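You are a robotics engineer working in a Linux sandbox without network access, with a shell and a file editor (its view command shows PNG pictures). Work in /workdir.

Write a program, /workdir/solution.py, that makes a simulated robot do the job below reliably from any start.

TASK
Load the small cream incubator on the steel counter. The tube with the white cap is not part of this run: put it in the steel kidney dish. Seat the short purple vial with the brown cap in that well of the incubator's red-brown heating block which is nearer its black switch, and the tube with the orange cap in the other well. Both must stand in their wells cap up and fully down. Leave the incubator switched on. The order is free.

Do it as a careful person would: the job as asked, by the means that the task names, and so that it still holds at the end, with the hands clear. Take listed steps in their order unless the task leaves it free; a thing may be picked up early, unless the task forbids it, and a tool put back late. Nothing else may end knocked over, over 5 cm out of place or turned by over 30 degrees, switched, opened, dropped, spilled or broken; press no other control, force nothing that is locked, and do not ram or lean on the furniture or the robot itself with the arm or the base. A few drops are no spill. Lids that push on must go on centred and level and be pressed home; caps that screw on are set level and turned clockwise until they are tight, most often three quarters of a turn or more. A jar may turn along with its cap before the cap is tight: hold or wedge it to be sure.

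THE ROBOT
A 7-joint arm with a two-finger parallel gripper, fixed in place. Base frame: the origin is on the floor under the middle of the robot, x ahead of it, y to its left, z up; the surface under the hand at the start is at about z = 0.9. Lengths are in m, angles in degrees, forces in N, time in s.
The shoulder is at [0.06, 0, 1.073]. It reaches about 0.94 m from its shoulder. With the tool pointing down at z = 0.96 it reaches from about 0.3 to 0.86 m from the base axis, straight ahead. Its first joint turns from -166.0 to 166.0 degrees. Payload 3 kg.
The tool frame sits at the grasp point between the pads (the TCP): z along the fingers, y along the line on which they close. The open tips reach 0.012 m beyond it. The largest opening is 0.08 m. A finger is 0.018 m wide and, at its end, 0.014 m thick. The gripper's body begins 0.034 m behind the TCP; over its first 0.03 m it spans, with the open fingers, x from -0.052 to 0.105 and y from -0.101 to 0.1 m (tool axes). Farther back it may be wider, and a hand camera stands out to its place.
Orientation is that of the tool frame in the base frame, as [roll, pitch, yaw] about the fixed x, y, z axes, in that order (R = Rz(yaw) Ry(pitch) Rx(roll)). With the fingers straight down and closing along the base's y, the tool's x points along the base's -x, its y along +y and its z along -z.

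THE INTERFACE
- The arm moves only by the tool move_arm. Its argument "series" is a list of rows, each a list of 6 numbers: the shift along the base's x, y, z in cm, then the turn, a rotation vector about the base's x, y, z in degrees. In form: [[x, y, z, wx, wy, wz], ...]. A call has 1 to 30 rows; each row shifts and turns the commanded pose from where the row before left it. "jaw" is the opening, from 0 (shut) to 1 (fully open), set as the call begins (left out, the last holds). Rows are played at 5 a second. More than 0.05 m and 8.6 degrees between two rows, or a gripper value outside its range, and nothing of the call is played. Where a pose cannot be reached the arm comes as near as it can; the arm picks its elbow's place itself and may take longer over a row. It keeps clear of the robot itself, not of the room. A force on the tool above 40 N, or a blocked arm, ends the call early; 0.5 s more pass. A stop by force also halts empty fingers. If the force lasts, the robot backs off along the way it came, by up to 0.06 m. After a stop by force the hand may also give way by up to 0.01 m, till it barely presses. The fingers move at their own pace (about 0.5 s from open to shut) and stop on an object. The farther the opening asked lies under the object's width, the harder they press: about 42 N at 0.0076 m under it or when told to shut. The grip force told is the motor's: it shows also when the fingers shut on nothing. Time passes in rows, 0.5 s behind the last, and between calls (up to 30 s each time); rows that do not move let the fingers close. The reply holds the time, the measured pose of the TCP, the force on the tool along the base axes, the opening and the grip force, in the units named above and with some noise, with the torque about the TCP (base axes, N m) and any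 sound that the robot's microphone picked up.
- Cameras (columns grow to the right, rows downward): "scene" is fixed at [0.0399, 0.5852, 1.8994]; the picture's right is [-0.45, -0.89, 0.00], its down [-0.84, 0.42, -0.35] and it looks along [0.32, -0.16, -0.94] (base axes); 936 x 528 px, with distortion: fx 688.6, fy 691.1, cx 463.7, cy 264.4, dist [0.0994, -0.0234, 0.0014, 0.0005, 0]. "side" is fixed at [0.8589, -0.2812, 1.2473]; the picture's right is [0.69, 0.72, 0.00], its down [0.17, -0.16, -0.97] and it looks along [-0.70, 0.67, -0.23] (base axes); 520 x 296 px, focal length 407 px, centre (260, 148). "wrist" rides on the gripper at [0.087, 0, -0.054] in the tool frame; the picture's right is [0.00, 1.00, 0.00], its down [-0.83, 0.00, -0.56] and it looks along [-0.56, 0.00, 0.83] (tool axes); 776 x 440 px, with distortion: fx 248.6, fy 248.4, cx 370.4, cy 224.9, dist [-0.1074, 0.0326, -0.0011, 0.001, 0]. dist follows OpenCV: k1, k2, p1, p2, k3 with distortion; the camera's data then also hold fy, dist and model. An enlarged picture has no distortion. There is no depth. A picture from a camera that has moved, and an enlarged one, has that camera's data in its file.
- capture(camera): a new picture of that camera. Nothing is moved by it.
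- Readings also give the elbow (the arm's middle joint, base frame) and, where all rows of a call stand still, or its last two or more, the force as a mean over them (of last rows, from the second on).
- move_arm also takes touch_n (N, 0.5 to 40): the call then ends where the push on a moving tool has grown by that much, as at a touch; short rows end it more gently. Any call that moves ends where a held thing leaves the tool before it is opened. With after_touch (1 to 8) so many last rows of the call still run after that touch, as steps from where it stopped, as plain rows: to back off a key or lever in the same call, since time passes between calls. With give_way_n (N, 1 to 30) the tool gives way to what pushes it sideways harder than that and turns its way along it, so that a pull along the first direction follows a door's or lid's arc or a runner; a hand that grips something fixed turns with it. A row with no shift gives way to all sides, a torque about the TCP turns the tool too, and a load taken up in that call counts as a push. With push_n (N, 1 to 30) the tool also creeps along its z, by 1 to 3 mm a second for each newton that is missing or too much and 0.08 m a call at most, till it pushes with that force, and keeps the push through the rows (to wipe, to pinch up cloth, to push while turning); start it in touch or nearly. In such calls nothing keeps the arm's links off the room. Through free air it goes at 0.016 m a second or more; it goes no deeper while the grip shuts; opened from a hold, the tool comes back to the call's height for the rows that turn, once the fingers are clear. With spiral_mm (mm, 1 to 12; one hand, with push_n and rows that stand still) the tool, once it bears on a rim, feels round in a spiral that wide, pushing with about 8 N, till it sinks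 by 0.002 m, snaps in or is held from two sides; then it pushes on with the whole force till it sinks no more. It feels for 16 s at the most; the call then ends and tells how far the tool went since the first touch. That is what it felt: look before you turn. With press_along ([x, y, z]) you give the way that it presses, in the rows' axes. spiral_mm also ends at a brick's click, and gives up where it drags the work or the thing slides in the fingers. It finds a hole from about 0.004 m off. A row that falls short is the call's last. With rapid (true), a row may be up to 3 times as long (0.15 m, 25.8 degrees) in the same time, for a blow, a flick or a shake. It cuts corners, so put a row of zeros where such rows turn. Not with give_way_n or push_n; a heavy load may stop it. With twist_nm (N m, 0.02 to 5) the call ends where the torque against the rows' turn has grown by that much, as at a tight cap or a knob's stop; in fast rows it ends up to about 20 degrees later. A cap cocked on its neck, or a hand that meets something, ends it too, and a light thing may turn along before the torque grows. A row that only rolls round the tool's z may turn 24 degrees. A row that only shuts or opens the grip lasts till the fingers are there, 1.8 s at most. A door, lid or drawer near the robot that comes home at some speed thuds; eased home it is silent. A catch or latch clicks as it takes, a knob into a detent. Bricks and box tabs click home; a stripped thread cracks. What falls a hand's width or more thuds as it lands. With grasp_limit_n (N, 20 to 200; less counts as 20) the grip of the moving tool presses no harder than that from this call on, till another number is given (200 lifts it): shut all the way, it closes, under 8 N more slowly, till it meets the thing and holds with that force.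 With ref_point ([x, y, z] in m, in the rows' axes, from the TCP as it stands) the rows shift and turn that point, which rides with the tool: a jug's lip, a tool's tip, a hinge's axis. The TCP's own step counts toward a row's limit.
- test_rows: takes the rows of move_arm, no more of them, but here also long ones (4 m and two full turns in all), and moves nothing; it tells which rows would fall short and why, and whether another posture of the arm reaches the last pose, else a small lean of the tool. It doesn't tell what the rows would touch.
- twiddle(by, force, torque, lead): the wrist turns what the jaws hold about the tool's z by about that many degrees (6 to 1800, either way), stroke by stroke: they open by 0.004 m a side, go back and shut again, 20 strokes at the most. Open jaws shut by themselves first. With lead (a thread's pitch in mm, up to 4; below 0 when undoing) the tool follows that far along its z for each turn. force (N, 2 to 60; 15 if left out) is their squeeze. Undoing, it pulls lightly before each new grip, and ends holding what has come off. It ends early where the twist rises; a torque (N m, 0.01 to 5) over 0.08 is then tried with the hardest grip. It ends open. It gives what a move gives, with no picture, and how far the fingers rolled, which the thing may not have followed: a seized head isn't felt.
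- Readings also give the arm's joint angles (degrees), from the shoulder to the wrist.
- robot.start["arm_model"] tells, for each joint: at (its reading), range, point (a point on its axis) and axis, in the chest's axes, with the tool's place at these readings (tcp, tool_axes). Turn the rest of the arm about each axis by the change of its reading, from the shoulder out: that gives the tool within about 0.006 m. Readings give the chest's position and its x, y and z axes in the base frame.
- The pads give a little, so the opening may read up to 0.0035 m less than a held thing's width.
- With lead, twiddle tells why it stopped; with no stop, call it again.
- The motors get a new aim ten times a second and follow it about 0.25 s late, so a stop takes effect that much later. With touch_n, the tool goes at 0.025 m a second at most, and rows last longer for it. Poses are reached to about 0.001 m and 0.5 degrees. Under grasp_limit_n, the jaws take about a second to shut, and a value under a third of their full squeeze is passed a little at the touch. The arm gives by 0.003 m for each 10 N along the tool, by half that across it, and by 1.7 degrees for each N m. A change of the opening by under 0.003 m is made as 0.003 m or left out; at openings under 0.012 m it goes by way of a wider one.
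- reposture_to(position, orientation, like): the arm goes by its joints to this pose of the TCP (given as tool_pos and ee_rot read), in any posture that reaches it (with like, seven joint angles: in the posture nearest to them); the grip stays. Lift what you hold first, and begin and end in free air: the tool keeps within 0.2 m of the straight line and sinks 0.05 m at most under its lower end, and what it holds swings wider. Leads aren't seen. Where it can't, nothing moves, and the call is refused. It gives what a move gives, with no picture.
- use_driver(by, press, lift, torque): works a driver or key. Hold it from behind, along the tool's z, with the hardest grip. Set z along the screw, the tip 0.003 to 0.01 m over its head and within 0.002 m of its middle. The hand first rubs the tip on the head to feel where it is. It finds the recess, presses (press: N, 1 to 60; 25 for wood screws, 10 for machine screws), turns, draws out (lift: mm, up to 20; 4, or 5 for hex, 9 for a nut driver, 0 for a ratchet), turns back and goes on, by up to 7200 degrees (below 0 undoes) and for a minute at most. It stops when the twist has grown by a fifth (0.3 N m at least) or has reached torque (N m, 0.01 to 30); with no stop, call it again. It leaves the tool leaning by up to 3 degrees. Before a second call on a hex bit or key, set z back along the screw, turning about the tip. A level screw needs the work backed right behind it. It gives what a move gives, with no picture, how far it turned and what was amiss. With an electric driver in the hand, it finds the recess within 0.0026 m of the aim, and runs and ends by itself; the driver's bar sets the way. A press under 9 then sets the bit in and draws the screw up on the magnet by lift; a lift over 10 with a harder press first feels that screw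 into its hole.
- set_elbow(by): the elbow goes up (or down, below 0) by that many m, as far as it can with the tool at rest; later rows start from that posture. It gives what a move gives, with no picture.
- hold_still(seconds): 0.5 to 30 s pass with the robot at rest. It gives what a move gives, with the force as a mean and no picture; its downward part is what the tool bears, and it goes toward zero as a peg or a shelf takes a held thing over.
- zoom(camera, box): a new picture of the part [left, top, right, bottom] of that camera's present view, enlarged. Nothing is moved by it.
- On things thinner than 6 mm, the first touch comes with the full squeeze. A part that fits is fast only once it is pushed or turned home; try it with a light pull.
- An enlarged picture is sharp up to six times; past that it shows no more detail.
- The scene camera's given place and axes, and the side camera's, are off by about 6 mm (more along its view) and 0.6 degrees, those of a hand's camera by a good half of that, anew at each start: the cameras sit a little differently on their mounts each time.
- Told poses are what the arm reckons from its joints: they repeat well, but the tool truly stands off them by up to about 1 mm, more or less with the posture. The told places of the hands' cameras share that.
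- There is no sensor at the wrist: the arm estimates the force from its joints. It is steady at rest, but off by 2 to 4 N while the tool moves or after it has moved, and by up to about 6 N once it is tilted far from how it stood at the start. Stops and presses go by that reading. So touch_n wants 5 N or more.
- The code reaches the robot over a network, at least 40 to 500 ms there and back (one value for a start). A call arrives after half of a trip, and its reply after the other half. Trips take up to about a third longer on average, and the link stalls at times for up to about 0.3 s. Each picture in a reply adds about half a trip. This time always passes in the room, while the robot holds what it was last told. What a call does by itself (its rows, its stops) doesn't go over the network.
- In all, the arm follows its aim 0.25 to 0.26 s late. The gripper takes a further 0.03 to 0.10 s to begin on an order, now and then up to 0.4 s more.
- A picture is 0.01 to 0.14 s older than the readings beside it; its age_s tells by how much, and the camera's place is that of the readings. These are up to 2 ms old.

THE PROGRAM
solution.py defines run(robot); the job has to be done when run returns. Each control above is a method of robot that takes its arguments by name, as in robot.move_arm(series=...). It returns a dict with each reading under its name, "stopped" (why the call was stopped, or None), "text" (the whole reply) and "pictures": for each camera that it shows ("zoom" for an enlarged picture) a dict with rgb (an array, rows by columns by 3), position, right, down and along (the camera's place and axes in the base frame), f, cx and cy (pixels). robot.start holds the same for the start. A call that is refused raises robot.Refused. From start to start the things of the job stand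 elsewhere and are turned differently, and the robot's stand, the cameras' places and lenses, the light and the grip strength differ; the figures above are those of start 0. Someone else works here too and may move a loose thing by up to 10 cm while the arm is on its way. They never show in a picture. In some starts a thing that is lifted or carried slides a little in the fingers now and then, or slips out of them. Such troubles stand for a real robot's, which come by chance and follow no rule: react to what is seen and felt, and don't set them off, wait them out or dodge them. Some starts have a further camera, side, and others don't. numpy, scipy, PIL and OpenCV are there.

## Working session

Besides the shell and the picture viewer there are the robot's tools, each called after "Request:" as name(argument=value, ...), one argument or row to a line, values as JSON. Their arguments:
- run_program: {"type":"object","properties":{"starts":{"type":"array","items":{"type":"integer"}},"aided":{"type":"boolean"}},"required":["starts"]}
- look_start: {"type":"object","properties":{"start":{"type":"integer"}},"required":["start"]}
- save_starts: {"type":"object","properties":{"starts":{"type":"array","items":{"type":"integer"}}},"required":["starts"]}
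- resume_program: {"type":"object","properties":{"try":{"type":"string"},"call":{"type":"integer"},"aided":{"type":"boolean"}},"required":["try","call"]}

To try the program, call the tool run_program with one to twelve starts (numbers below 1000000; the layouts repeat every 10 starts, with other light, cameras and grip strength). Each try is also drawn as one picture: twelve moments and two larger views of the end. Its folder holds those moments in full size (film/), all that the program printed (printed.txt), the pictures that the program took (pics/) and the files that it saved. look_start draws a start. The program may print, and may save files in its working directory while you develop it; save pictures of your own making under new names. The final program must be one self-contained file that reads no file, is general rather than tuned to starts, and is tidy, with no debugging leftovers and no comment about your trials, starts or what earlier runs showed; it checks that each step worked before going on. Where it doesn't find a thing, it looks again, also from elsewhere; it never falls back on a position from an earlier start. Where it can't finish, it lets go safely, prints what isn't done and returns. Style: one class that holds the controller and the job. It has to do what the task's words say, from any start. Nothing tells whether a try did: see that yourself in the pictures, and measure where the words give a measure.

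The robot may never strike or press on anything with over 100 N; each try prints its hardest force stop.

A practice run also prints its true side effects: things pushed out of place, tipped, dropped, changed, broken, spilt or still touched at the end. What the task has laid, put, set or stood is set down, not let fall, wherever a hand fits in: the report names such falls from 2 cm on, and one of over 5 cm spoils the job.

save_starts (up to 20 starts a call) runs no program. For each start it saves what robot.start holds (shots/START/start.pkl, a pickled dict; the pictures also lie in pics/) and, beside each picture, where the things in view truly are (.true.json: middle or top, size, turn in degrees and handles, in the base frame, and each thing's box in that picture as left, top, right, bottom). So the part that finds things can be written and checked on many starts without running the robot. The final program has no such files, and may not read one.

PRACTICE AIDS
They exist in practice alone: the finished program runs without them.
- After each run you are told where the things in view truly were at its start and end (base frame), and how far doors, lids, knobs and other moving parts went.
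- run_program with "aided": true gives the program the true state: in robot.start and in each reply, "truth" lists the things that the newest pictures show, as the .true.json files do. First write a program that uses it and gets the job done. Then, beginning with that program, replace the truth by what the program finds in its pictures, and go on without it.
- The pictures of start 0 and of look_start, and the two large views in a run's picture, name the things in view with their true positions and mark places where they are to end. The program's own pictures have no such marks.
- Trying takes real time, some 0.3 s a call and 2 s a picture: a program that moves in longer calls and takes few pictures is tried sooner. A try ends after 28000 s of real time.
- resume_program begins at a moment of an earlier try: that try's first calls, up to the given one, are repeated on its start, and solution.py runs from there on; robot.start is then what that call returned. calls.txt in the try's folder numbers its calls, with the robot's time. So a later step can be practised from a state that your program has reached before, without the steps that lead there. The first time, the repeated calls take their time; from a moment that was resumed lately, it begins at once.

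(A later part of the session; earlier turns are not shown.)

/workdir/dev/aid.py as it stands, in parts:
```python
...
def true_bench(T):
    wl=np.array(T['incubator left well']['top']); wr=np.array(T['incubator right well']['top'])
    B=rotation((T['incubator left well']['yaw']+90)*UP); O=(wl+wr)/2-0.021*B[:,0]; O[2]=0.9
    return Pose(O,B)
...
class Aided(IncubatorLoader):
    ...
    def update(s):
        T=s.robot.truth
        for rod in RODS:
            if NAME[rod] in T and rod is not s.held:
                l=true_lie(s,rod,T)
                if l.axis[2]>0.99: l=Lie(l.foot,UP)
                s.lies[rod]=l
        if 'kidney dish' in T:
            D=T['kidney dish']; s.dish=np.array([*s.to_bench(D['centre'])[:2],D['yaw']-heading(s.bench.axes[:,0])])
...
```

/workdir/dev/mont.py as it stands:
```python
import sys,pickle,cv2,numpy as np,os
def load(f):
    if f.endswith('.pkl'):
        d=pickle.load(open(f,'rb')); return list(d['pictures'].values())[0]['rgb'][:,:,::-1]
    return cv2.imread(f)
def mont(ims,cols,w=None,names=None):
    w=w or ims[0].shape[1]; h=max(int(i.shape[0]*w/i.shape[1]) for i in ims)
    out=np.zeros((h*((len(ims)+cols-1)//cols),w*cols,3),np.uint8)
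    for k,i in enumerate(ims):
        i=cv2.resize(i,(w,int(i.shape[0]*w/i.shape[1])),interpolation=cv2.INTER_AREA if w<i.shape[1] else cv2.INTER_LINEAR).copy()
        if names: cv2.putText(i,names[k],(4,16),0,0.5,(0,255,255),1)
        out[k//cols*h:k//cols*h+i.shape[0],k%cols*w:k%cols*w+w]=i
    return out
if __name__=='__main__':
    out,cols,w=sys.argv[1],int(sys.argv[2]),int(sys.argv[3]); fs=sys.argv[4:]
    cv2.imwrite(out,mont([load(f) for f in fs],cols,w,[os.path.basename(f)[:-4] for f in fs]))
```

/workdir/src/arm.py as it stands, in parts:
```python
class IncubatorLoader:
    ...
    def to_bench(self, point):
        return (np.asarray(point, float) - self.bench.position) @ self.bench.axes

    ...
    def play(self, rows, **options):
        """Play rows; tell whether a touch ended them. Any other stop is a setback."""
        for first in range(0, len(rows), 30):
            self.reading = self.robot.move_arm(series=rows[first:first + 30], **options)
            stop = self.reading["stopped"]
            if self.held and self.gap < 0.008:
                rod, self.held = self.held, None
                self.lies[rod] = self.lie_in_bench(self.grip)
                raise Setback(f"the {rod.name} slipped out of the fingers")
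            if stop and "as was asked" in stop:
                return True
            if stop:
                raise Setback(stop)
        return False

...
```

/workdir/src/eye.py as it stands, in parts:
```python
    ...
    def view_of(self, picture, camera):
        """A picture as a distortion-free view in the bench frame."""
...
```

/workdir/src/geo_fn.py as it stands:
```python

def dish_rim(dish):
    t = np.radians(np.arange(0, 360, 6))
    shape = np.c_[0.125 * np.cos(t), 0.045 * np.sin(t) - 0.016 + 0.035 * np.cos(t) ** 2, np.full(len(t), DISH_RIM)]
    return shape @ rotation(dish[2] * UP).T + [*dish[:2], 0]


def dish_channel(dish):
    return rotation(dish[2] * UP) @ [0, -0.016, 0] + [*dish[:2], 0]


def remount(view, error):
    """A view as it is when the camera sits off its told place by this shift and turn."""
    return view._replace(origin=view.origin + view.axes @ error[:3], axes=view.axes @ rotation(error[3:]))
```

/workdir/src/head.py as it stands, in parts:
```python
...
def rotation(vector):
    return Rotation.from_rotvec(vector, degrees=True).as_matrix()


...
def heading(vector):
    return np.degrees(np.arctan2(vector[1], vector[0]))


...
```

```bash
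cd /workdir; f(){ grep -v "  pic" runs/009_start$1/log.txt | sed -E 's/stopped in row ([0-9]+): the force on the tool changed.*much a/TOUCH\1/; s/the commande//; s/move_arm //' | cut -c1-150; }; echo 22; f 22 | sed -n '52,100p'; echo 23; f 23 | sed -n '17,26p'
```

```text
22
[100] 113.9 2 {'jaw': 0.0} [-258.5 -121.9   13.4] [174   0   0] gap 0.016 q [52, -12, -12, 159, -5, 33, -130]  
[101] 115.0 2 {} [-258.8 -121.4   33.7] [174   0   0] gap 0.016 q [52, -15, -12, 158, -5, 37, -130]  
[104] 120.5 22 {} [-189.7  -60.1   53.8] [0 0 0] gap 0.016 q [36, -2, 5, 140, 0, 42, 40]  
[106] 121.6 1 {} [-193.2  -59.8   53.7] [0 0 0] gap 0.016 q [36, -3, 5, 141, 0, 42, 41]  
[107] 124.2 3 {'touch_n': 6} [-192.6  -60.    13.3] [0 0 0] gap 0.016 q [35, 2, 6, 142, 0, 35, 42] TOUCH3 
[108] 125.4 2 {'jaw': 0.375} [-192.6  -60.    13.2] [0 0 0] gap 0.0296 q [35, 2, 6, 142, 0, 35, 42]  
[109] 126.6 3 {} [-193.   -60.5   68. ] [0 0 0] gap 0.0296 q [35, -4, 6, 140, 0, 44, 41]  
[111] 128.2 4 {} [-168.5  -60.3  143.6] [0 0 0] gap 0.0296 q [34, -8, 5, 132, 1, 56, 38]  
[115] 135.4 30 {} [-202.4  -59.    70.3] [174   0 -44] gap 0.0296 q [33, -10, 12, 152, -81, 28, -57]  
[116] 136.2 1 {} [-203.2  -59.2   69. ] [180   0 -45] gap 0.0296 q [33, -10, 12, 152, -84, 28, -61]  
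[117] 137.5 2 {'jaw': 0.45} [-203.3  -59.1   69. ] [180   0 -45] gap 0.0357 q [33, -10, 12, 152, -84, 28, -61]  
[119] 138.5 1 {} [-204.7  -59.9   68.9] [180   0 -45] gap 0.0357 q [33, -10, 12, 152, -84, 28, -61]  
[120] 141.2 3 {'touch_n': 8} [-203.8  -60.8   16.7] [180   0 -45] gap 0.0357 q [32, -2, 13, 150, -96, 30, -47]  
[121] 142.4 2 {'jaw': 0.0} [-204.   -61.    16.9] [180   0 -45] gap 0.016 q [32, -2, 13, 150, -97, 30, -46]  
[122] 143.4 2 {} [-203.8  -61.2   36.3] [180   0 -45] gap 0.016 q [32, -5, 13, 151, -93, 29, -51]  
[125] 150.5 30 {} [ 15.6 -36.  116.4] [ 50  34 -29] gap 0.016 q [16, 14, 20, 121, 69, 7, -83]  
[128] 152.7 6 {} [ 20.9 -28.5 117.3] [50  3 -3] gap 0.016 q [35, 21, -5, 99, 4, 56, -22]  
[131] 157.9 21 {} [ 10.2 -30.3 112.2] [180   0 -36] gap 0.016 q [32, 13, 0, 119, -49, 24, -107]  
[134] 164.2 26 {} [-190.   -58.7   63.2] [  0   0 -14] gap 0.0152 q [44, -6, -2, 147, -20, 30, 58]  
[136] 165.3 1 {} [-191.6  -59.9   63.1] [  0   0 -15] gap 0.0156 q [44, -7, -2, 148, -21, 30, 59]  
[137] 166.7 3 {'touch_n': 6} [-191.3  -59.7   52. ] [  0   0 -15] gap 0.0156 q [43, -5, -2, 148, -22, 28, 60] TOUCH2 
[138] 167.9 2 {'jaw': 0.375} [-191.3  -59.6   52. ] [  0   0 -15] gap 0.0304 q [43, -5, -2, 148, -22, 28, 60]  
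[139] 169.1 3 {} [-191.5  -60.4  106.8] [  0   0 -15] gap 0.0304 q [44, -12, -1, 146, -17, 37, 56]  
[141] 170.7 4 {} [-168.4  -59.2  171.6] [0 0 0] gap 0.0304 q [45, -9, -6, 129, -1, 60, 40]  
[145] 173.1 6 {} [-176.6  -61.1   68.8] [0 0 0] gap 0.0304 q [45, -2, -5, 138, -1, 44, 40]  
[146] 174.1 2 {'jaw': 0.45} [-176.7  -61.1   68.7] [0 0 0] gap 0.0365 q [45, -2, -5, 138, -1, 44, 40]  
[148] 175.1 1 {} [-176.6  -61.3   68.7] [0 0 0] gap 0.0365 q [45, -3, -5, 138, 0, 44, 39]  
[149] 177.9 3 {'touch_n': 8} [-177.7  -60.8   13.4] [0 0 0] gap 0.0365 q [44, 4, -5, 140, 0, 36, 40]  
[150] 179.1 2 {'jaw': 0.0} [-177.7  -60.9   13.4] [0 0 0] gap 0.016 q [44, 4, -5, 140, 0, 36, 40]  
[151] 180.1 2 {} [-177.8  -61.1   33.3] [0 0 0] gap 0.016 q [44, 1, -5, 140, 0, 39, 40]  
[154] 185.8 23 {} [-189.   -60.3   54.5] [180   0   0] gap 0.016 q [42, -2, -2, 140, 0, 42, -139]  
[156] 186.8 1 {} [-190.8  -60.2   54. ] [180   0   0] gap 0.016 q [42, -2, -2, 141, 0, 42, -139]  
[157] 189.4 3 {'touch_n': 6} [-191.   -60.1   13.1] [180   0   0] gap 0.016 q [42, 2, -1, 142, 0, 35, -139] TOUCH3 
[158] 190.6 2 {'jaw': 0.375} [-190.8  -60.1   13. ] [180   0   0] gap 0.0296 q [42, 3, -1, 142, 0, 36, -140]  
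[159] 191.8 3 {} [-190.9  -60.4   68.1] [180   0   0] gap 0.0296 q [42, -4, -1, 140, 0, 44, -139]  
[161] 193.4 4 {} [-211.3  -59.7  142.5] [180   0   0] gap 0.0296 q [42, -13, 0, 138, 0, 56, -137]  
[165] 195.8 6 {} [-202.2  -61.2   70.6] [180   0 -45] gap 0.0296 q [18, -11, 26, 152, -83, 26, -61]  
[166] 197.0 2 {'jaw': 0.45} [-202.6  -61.3   70.6] [180   0 -45] gap 0.0357 q [18, -11, 26, 152, -82, 26, -61]  
[168] 198.0 1 {} [-203.1  -60.5   71. ] [180   0 -45] gap 0.0357 q [18, -11, 26, 152, -82, 26, -61]  
[169] 200.8 3 {'touch_n': 8} [-202.9  -60.9   16.8] [180   0 -45] gap 0.0357 q [18, -2, 27, 150, -97, 30, -46]  
[170] 202.0 2 {'jaw': 0.0} [-203.   -61.    16.3] [180   0 -45] gap 0.016 q [18, -1, 27, 150, -97, 30, -46]  
[171] 203.1 2 {} [-203.6  -61.2   36.5] [180   0 -45] gap 0.016 q [18, -5, 27, 151, -92, 28, -51]  
[174] 206.2 30 {} [-162.2  -50.2   55.4] [116   0 -23] gap 0.0 q [18, -2, 22, 145, -36, 24, -45] stopped in row 11: the held thing left the tool; the 
[175] 207.5 2 {'jaw': 0.263} [-162.   -50.2   55.6] [116   0 -23] gap 0.0209 q [18, -2, 22, 145, -36, 23, -45]  
[176] 208.7 3 {} [-162.5  -50.2  104.9] [116   0 -23] gap 0.0209 q [20, -9, 21, 144, -24, 29, -54]  
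[178] 210.3 4 {} [-165.5  -35.7  177.8] [120   0   0] gap 0.0209 q [26, -7, 15, 125, 2, 62, -81]  
[181] 211.8 2 {'jaw': 0.263} [-165.   -35.9  177.7] [120   0   0] gap 0.0209 q [25, -7, 15, 125, 2, 62, -80]  
[182] 213.0 3 {} [-165.   -35.8  227.9] [120   0   0] gap 0.0209 q [25, -9, 15, 120, 3, 69, -81]  
[184] 215.0 6 {} [-130.1   21.5  143.3] [120   0   0] gap 0.0209 q [27, 6, 17, 115, -2, 58, -76]  
23
[34] 41.1 1 {} [ 15.6   4.9 117. ] [90  0  0] gap 0.0351 q [31, 34, -11, 78, 7, 69, -71]  
[35] 44.0 3 {'touch_n': 8} [16.4  4.2 61.6] [90  0  0] gap 0.0351 q [30, 37, -10, 81, 7, 62, -72]  
[36] 45.9 2 {'jaw': 0.0} [16.7  4.2 61.7] [90  0  0] gap 0.0157 q [30, 37, -10, 82, 7, 62, -72]  
[37] 46.9 2 {} [16.2  4.2 80.9] [90  0  0] gap 0.0157 q [32, 36, -12, 80, 8, 64, -72]  
[41] 51.7 25 {} [-149.7 -251.9   77. ] [89  0  0] gap 0.0 q [22, -1, -20, 135, 0, 46, -87] stopped in row 16: the held thing left the tool; the comman
[42] 52.9 2 {'jaw': 0.263} [-149.4 -251.5   76.8] [89  0  0] gap 0.0209 q [22, -1, -20, 135, 0, 46, -87]  
[43] 54.4 3 {} [-149.9 -251.9  127.2] [89  0  0] gap 0.0209 q [22, -5, -19, 131, -2, 54, -86]  
[45] 56.2 5 {} [-149.5 -230.4  205.3] [90  0  0] gap 0.0209 q [22, -10, -17, 124, -3, 66, -83]  
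[48] 58.0 2 {'jaw': 0.263} [-149.7 -230.4  205.8] [90  0  0] gap 0.0209 q [22, -10, -17, 124, -3, 66, -83]  
[49] 59.2 3 {} [-149.6 -230.2  256.5] [90  0  0] gap 0.0209 q [22, -11, -16, 118, -3, 73, -83]  
```

```bash
cd /workdir; f(){ grep -v "  pic" runs/009_start$1/log.txt | sed -E 's/stopped in row ([0-9]+): the force on the tool changed.*much a/TOUCH\1/; s/the commande//; s/move_arm //; s/ q \[[^]]*\]//' | cut -c1-130; }; echo 26; f 26 | sed -n '36,100p'; grep -h "left the tool" runs/00[89]*/log.txt | cut -c1-60
```

```text
26
[71] 71.5 1 {} [-164.1  -16.1  101.5] [90  0  0] gap 0.036  
[72] 74.3 3 {'touch_n': 8} [-163.5  -17.1   46.1] [90  0  0] gap 0.036  
[73] 75.9 2 {'jaw': 0.0} [-163.9  -17.1   46.2] [90  0  0] gap 0.016  
[74] 76.9 2 {} [-164.   -17.3   65.6] [90  0  0] gap 0.016  
[77] 78.4 10 {} [-107.    -2.7  103.7] [99  0  0] gap 0.0 stopped in row 4: the held thing left the tool;  
[78] 79.6 2 {'jaw': 0.263} [-107.2   -2.7  103.7] [99  0  0] gap 0.021  
[79] 80.8 3 {} [-106.7   -2.7  153.8] [99  0  0] gap 0.021  
[81] 82.3 4 {} [-106.8   18.3  218.7] [90  0  0] gap 0.021  
[85] 85.4 10 {} [-191.2  -20.6   68.1] [14  0  0] gap 0.021  
[86] 86.6 2 {'jaw': 0.45} [-191.1  -20.6   68.3] [14  0  0] gap 0.036  
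[89] 88.7 6 {} [-152.3 -105.4   67.3] [-31   0   0] gap 0.036  
[91] 89.7 1 {} [-152.4 -105.1   67.1] [-31   0   0] gap 0.036  
[92] 92.4 3 {'touch_n': 8} [-153.2 -104.9   12.8] [-31   0   0] gap 0.036  
[93] 94.2 2 {'jaw': 0.0} [-153.  -104.9   12.5] [-31   0   0] gap 0.014  
[94] 95.2 2 {} [-153.4 -105.1   32.3] [-31   0   0] gap 0.014  
[97] 101.6 27 {} [-2.073e+02  1.000e-01  5.410e+01] [180   0   0] gap 0.014  
[99] 102.5 1 {} [-2.07e+02 -1.00e-01  5.41e+01] [180   0   0] gap 0.014  
[100] 105.2 3 {'touch_n': 6} [-2.076e+02  1.000e-01  1.270e+01] [180   0   0] gap 0.014 TOUCH3 
[101] 106.3 2 {'jaw': 0.375} [-2.076e+02  2.000e-01  1.270e+01] [180   0   0] gap 0.03  
[102] 107.6 3 {} [-2.078e+02 -2.000e-01  6.720e+01] [180   0   0] gap 0.03  
[104] 109.2 4 {} [-212.     0.5  143.2] [180   0   0] gap 0.03  
[108] 111.6 6 {} [-210.1   -0.6   69.2] [180   0 -45] gap 0.03  
[109] 112.8 2 {'jaw': 0.45} [-210.    -0.5   69.4] [180   0 -45] gap 0.036  
[111] 113.8 1 {} [-210.8    0.    69.2] [180   0 -45] gap 0.036  
[112] 116.5 3 {'touch_n': 8} [-211.3    0.4   15. ] [180   0 -45] gap 0.036  
[113] 118.1 2 {'jaw': 0.0} [-2.112e+02  2.000e-01  1.510e+01] [180   0 -45] gap 0.014  
[114] 119.0 2 {} [-211.3    0.3   34.9] [180   0 -45] gap 0.014  
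[117] 126.1 30 {} [-70.1 -14.6 108.2] [ 10   3 -17] gap 0.014  
[118] 127.7 5 {} [ 13.6  28.9 110.4] [ 10   8 -44] gap 0.014  
[121] 129.8 6 {} [ 26.8  30.7 109.9] [10  1 -5] gap 0.014  
[124] 136.4 27 {} [-207.8   -4.    79.4] [190   6 -34] gap 0.014  
[127] 142.8 27 {} [-188.9   -1.3   71.7] [  0   0 -15] gap 0.014  
[129] 143.8 1 {} [-187.6   -0.7   71.8] [  0   0 -15] gap 0.014  
[130] 145.5 3 {'touch_n': 6} [-188.1   -0.6   50.3] [  0   0 -15] gap 0.014 TOUCH2 
[131] 146.7 2 {'jaw': 0.375} [-1.877e+02  1.000e-01  5.040e+01] [  0   0 -15] gap 0.03  
[132] 147.9 3 {} [-188.1   -0.5  105.9] [  0   0 -15] gap 0.03  
[134] 149.3 3 {} [-169.7    0.4  160.5] [0 0 0] gap 0.03  
[138] 151.4 5 {} [-151.1   -0.4   67.8] [0 0 0] gap 0.03  
[139] 152.6 2 {'jaw': 0.45} [-151.1   -0.3   67.7] [0 0 0] gap 0.036  
[141] 153.6 1 {} [-151.1   -0.3   67.7] [0 0 0] gap 0.036  
[142] 156.4 3 {'touch_n': 8} [-150.5   -0.4   12.4] [0 0 0] gap 0.036  
[143] 158.0 2 {'jaw': 0.0} [-150.6   -0.4   12.3] [0 0 0] gap 0.014  
[144] 158.9 2 {} [-150.6   -0.5   33.2] [0 0 0] gap 0.014  
[147] 164.5 23 {} [-210.6    0.4   54. ] [180   0   0] gap 0.014  
[149] 165.4 1 {} [-208.9   -0.4   53.6] [180   0   0] gap 0.014  
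[150] 168.0 3 {'touch_n': 6} [-208.1   -0.3   12.4] [180   0   0] gap 0.014 TOUCH3 
[151] 169.2 2 {'jaw': 0.375} [-2.08e+02 -2.00e-01  1.25e+01] [180   0   0] gap 0.03  
[152] 170.4 3 {} [-208.8   -0.3   66.9] [180   0   0] gap 0.03  
[154] 171.9 4 {} [-209.8   -1.   142.6] [180   0   0] gap 0.03  
[158] 174.2 6 {} [-209.4    1.7   69.6] [180   0 -45] gap 0.03  
[159] 175.4 2 {'jaw': 0.45} [-209.4    1.7   69.6] [180   0 -45] gap 0.036  
[161] 176.3 1 {} [-208.6   -0.6   69.7] [180   0 -45] gap 0.036  
[162] 179.1 3 {'touch_n': 8} [-209.2   -0.4   15.2] [180   0 -45] gap 0.0358  
[163] 180.7 2 {'jaw': 0.0} [-209.5    0.    15.2] [180   0 -45] gap 0.014  
[164] 181.7 2 {} [-2.094e+02  1.000e-01  3.550e+01] [180   0 -45] gap 0.014  
[167] 188.7 30 {} [-102.9  -31.1   87.1] [ 0  0 -6] gap 0.014  
[168] 190.8 7 {} [ 14.2  30.4 109.9] [  0   0 -45] gap 0.014  
[171] 192.8 5 {} [ 28.2  29.5 108.5] [ 0  0 -5] gap 0.014  
[174] 199.5 28 {} [-209.6   -4.7   77.4] [190   6 -34] gap 0.014  
[177] 205.9 27 {} [-185.1    1.2   68.6] [  0   0 -15] gap 0.014  
[179] 206.9 1 {} [-186.6    0.4   69.9] [  0   0 -15] gap 0.014  
[180] 208.8 3 {'touch_n': 6} [-186.3   -0.2   47.3] [  0   0 -15] gap 0.014 TOUCH2 
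[181] 210.0 2 {'jaw': 0.375} [-1.863e+02 -1.000e-01  4.710e+01] [  0   0 -15] gap 0.03  
[182] 211.2 3 {} [-186.2   -0.4  102.8] [  0   0 -15] gap 0.03  
[184] 212.7 4 {} [-1.692e+02 -1.000e-01  1.598e+02] [0 0 0] gap 0.03  
[101] 134.9 move_arm 30 {} [-214.7  -53.7   50.8] [131   0 -
[174] 206.2 move_arm 30 {} [-162.2  -50.2   55.4] [116   0 -
[41] 51.7 move_arm 25 {} [-149.7 -251.9   77. ] [89  0  0] g
[80] 77.2 move_arm 2 {} [-279.9   -5.3   65.9] [90  0  0] ga
[77] 78.4 move_arm 10 {} [-107.    -2.7  103.7] [99  0  0] g
[224] 264.0 move_arm 28 {} [-208.7   -4.5   79.4] [190   6 -
[241] 284.4 move_arm 23 {} [-206.7    1.8   52.1] [5 0 0] ga
[259] 309.6 move_arm 30 {} [-181.1  -48.4   58.9] [ 99   0 -
[74] 80.8 move_arm 2 {} [-275.8   64.8   66.5] [90  0  0] ga
[91] 96.7 move_arm 16 {} [-213.8   57.7   74.4] [96  0  0] g
[108] 113.6 move_arm 15 {} [-144.    48.7   83.5] [99  0  0]
[156] 171.0 move_arm 28 {} [-179.8  -56.2   75.8] [148   0 -
```

```bash
cd /workdir; cat > dev/data.py <<'E'
import sys,glob,pickle,types,os,importlib.util
import numpy as np,cv2
sys.path.insert(0,'/workdir/dev')
from mont import mont
np.set_printoptions(suppress=True,linewidth=170,precision=2)
def module(parts=('head','geo_fn','arm','eye','job')):
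    src=''.join(open(f'/workdir/src/{p}.py').read() for p in parts)+open('/workdir/dev/aid.py').read()
    open('/tmp/sol_dev.py','w').write(src)
    spec=importlib.util.spec_from_file_location('sol_dev','/tmp/sol_dev.py'); m=importlib.util.module_from_spec(spec); spec.loader.exec_module(m); return m
S=module()
def runs(pat='00[89]_*'): return sorted(glob.glob(f'/workdir/runs/{pat}'))
def load(f,pics=True):
    d=pickle.load(open(f,'rb')); d['file']=f
    if pics:
        for p in d['pictures'].values(): p['rgb']=cv2.imdecode(p['rgb'],1)
    return d
_idx={}
def records(run,tag=''):
    if run not in _idx: _idx[run]=[(f,load(f,False)['tag']) for f in sorted(glob.glob(run+'/p[0-9]*.pkl'))]
    return [load(f) for f,t in _idx[run] if (t==tag or (tag.endswith('*') and t.startswith(tag[:-1])))]
def loader(run,bench=True):
    st=load(run+'/p000.pkl'); robot=types.SimpleNamespace(start=st,Refused=Exception)
    L=S.IncubatorLoader(robot)
    if bench:
        T={}
        for f in sorted(glob.glob(run+'/p[0-9]*.pkl'))[:6]: T.update(load(f,False)['truth'])
        L.bench=S.true_bench(T)
    return L
def view(L,d,cam=None):
    L.reading=d; k=cam or list(d['pictures'])[0]
    return L.view_of(d['pictures'][k],'wrist' if k=='zoom' else k)
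def draw(v,segs=None,pts=None,col=(0,255,0),im=None):
    im=np.ascontiguousarray(v.rgb[:,:,::-1]) if im is None else im
    if segs is not None:
        for a,b in np.clip(np.nan_to_num(segs),-5000,5000): cv2.line(im,tuple(np.int32(a*16)),tuple(np.int32(b*16)),col,1,cv2.LINE_AA,4)
    if pts is not None:
        for a in np.clip(np.nan_to_num(pts),-5000,5000): cv2.circle(im,tuple(np.int32(a*16)),20,col,-1,cv2.LINE_AA,4)
    return im
E
python - <<'E'
import sys; sys.path.insert(0,'dev')
from data import *
ims=[];names=[]
for r in runs():
    L=loader(r)
    for tag in ('incz','spot counterweight tube','grip cell fluid tube','surveyz'):
        d=records(r,tag); d=d[-1] if tag!='incz' else d[0]
        ims.append(draw(view(L,d))); names.append(r[-7:]+tag[:6])
cv2.imwrite('v/a.png',mont(ims[:32],4,390,names))
E
```

```text
(no output)
```

View /workdir/v/a.png

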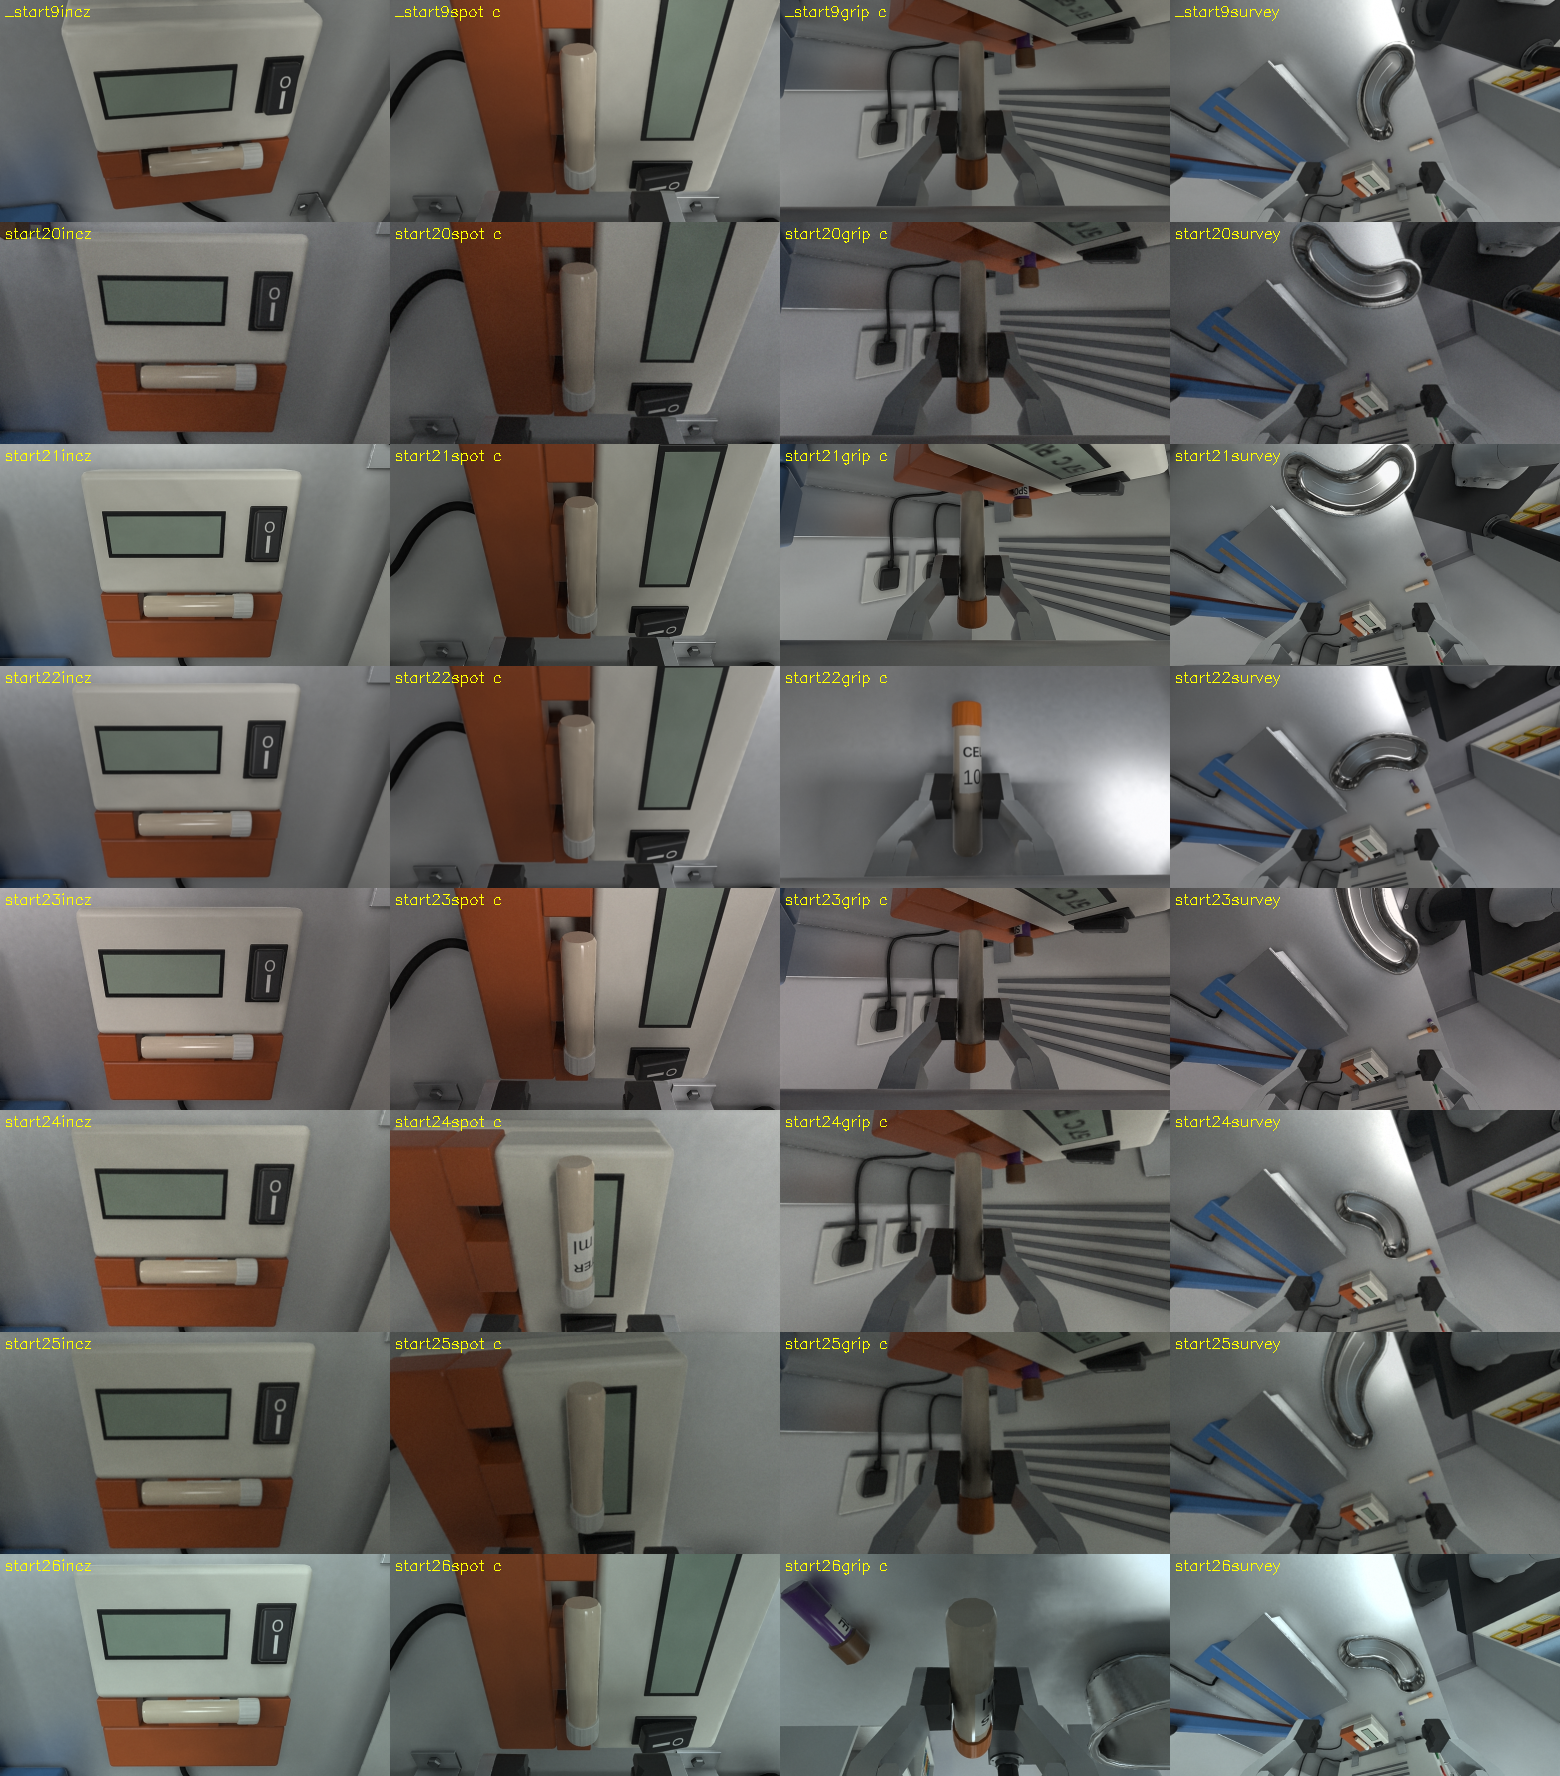

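```bash
cd /workdir; cat >> src/geo_fn.py <<'E'

def project(view, points):
    seen = (points - view.origin) @ view.axes
    return view.centre + view.focal * seen[..., :2] / np.maximum(seen[..., 2:], 1e-3)


def sample(image, pixels):
    """An image's values at an array of pixel positions; NaN outside it."""
    flat = np.float32(pixels).reshape(-1, 2)
    padded = np.resize(flat, (len(flat) // 1000 + 1, 1000, 2))
    values = cv2.remap(image, padded, None, cv2.INTER_LINEAR, borderValue=[np.nan] * 4)
    return values.reshape(-1, *image.shape[2:])[:len(flat)].reshape(*pixels.shape[:-1], *image.shape[2:])


def level_grid(centre, reach, cell):
    """A square grid of points at the centre's height; columns run along x, rows along y."""
    ticks = np.arange(-round(reach / cell), round(reach / cell) + 1) * cell
    return centre + np.stack([*np.meshgrid(ticks, ticks), np.zeros((len(ticks),) * 2)], -1)

E
python - <<'E'
import sys; sys.path.insert(0,'dev')
from data import *
r=runs()[2]; L=loader(r)
v=view(L,records(r,'incz')[0])
g=S.level_grid(np.array([0,0,.048]),0.08,0.0002)
im=np.uint8(np.nan_to_num(S.sample(np.float32(v.rgb),S.project(v,g))))[:,:,::-1].copy()
for k in range(-80,81,10):
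    p=int((k+80)*5); cv2.line(im,(p,0),(p,10),(0,255,255)); cv2.putText(im,str(k),(p-8,22),0,.35,(0,255,255)); cv2.line(im,(0,p),(10,p),(0,255,255)); cv2.putText(im,str(k),(12,p+3),0,.35,(0,255,255))
acc=[]
for r in runs():
    L=loader(r); d=records(r,'surveyz')[1]; v=view(L,d); D=d['truth']['kidney dish']
    c=L.to_bench(D['centre']); yaw=D['yaw']-S.heading(L.bench.axes[:,0])
    g=S.level_grid(np.array([0,0,.042]),0.14,0.00035)@S.rotation(yaw*S.UP).T+[*c[:2],0]
    a=np.uint8(np.nan_to_num(S.sample(np.float32(v.rgb),S.project(v,g))))[:,:,::-1].copy()
    for k in range(-140,141,20):
        p=int((k+140)/.35); cv2.line(a,(p,200),(p,210),(0,255,255)); cv2.putText(a,str(k),(p-8,222),0,.35,(0,255,255)); cv2.line(a,(0,p),(10,p),(0,255,255)); cv2.putText(a,str(k),(12,p+3),0,.35,(0,255,255))
    acc.append(a[200:600])
cv2.imwrite('v/a.png',np.vstack([np.hstack([im[:800],np.vstack([acc[3],acc[5]])]),np.hstack([acc[0],acc[8]])]))
E
```

```text
(no output)
```

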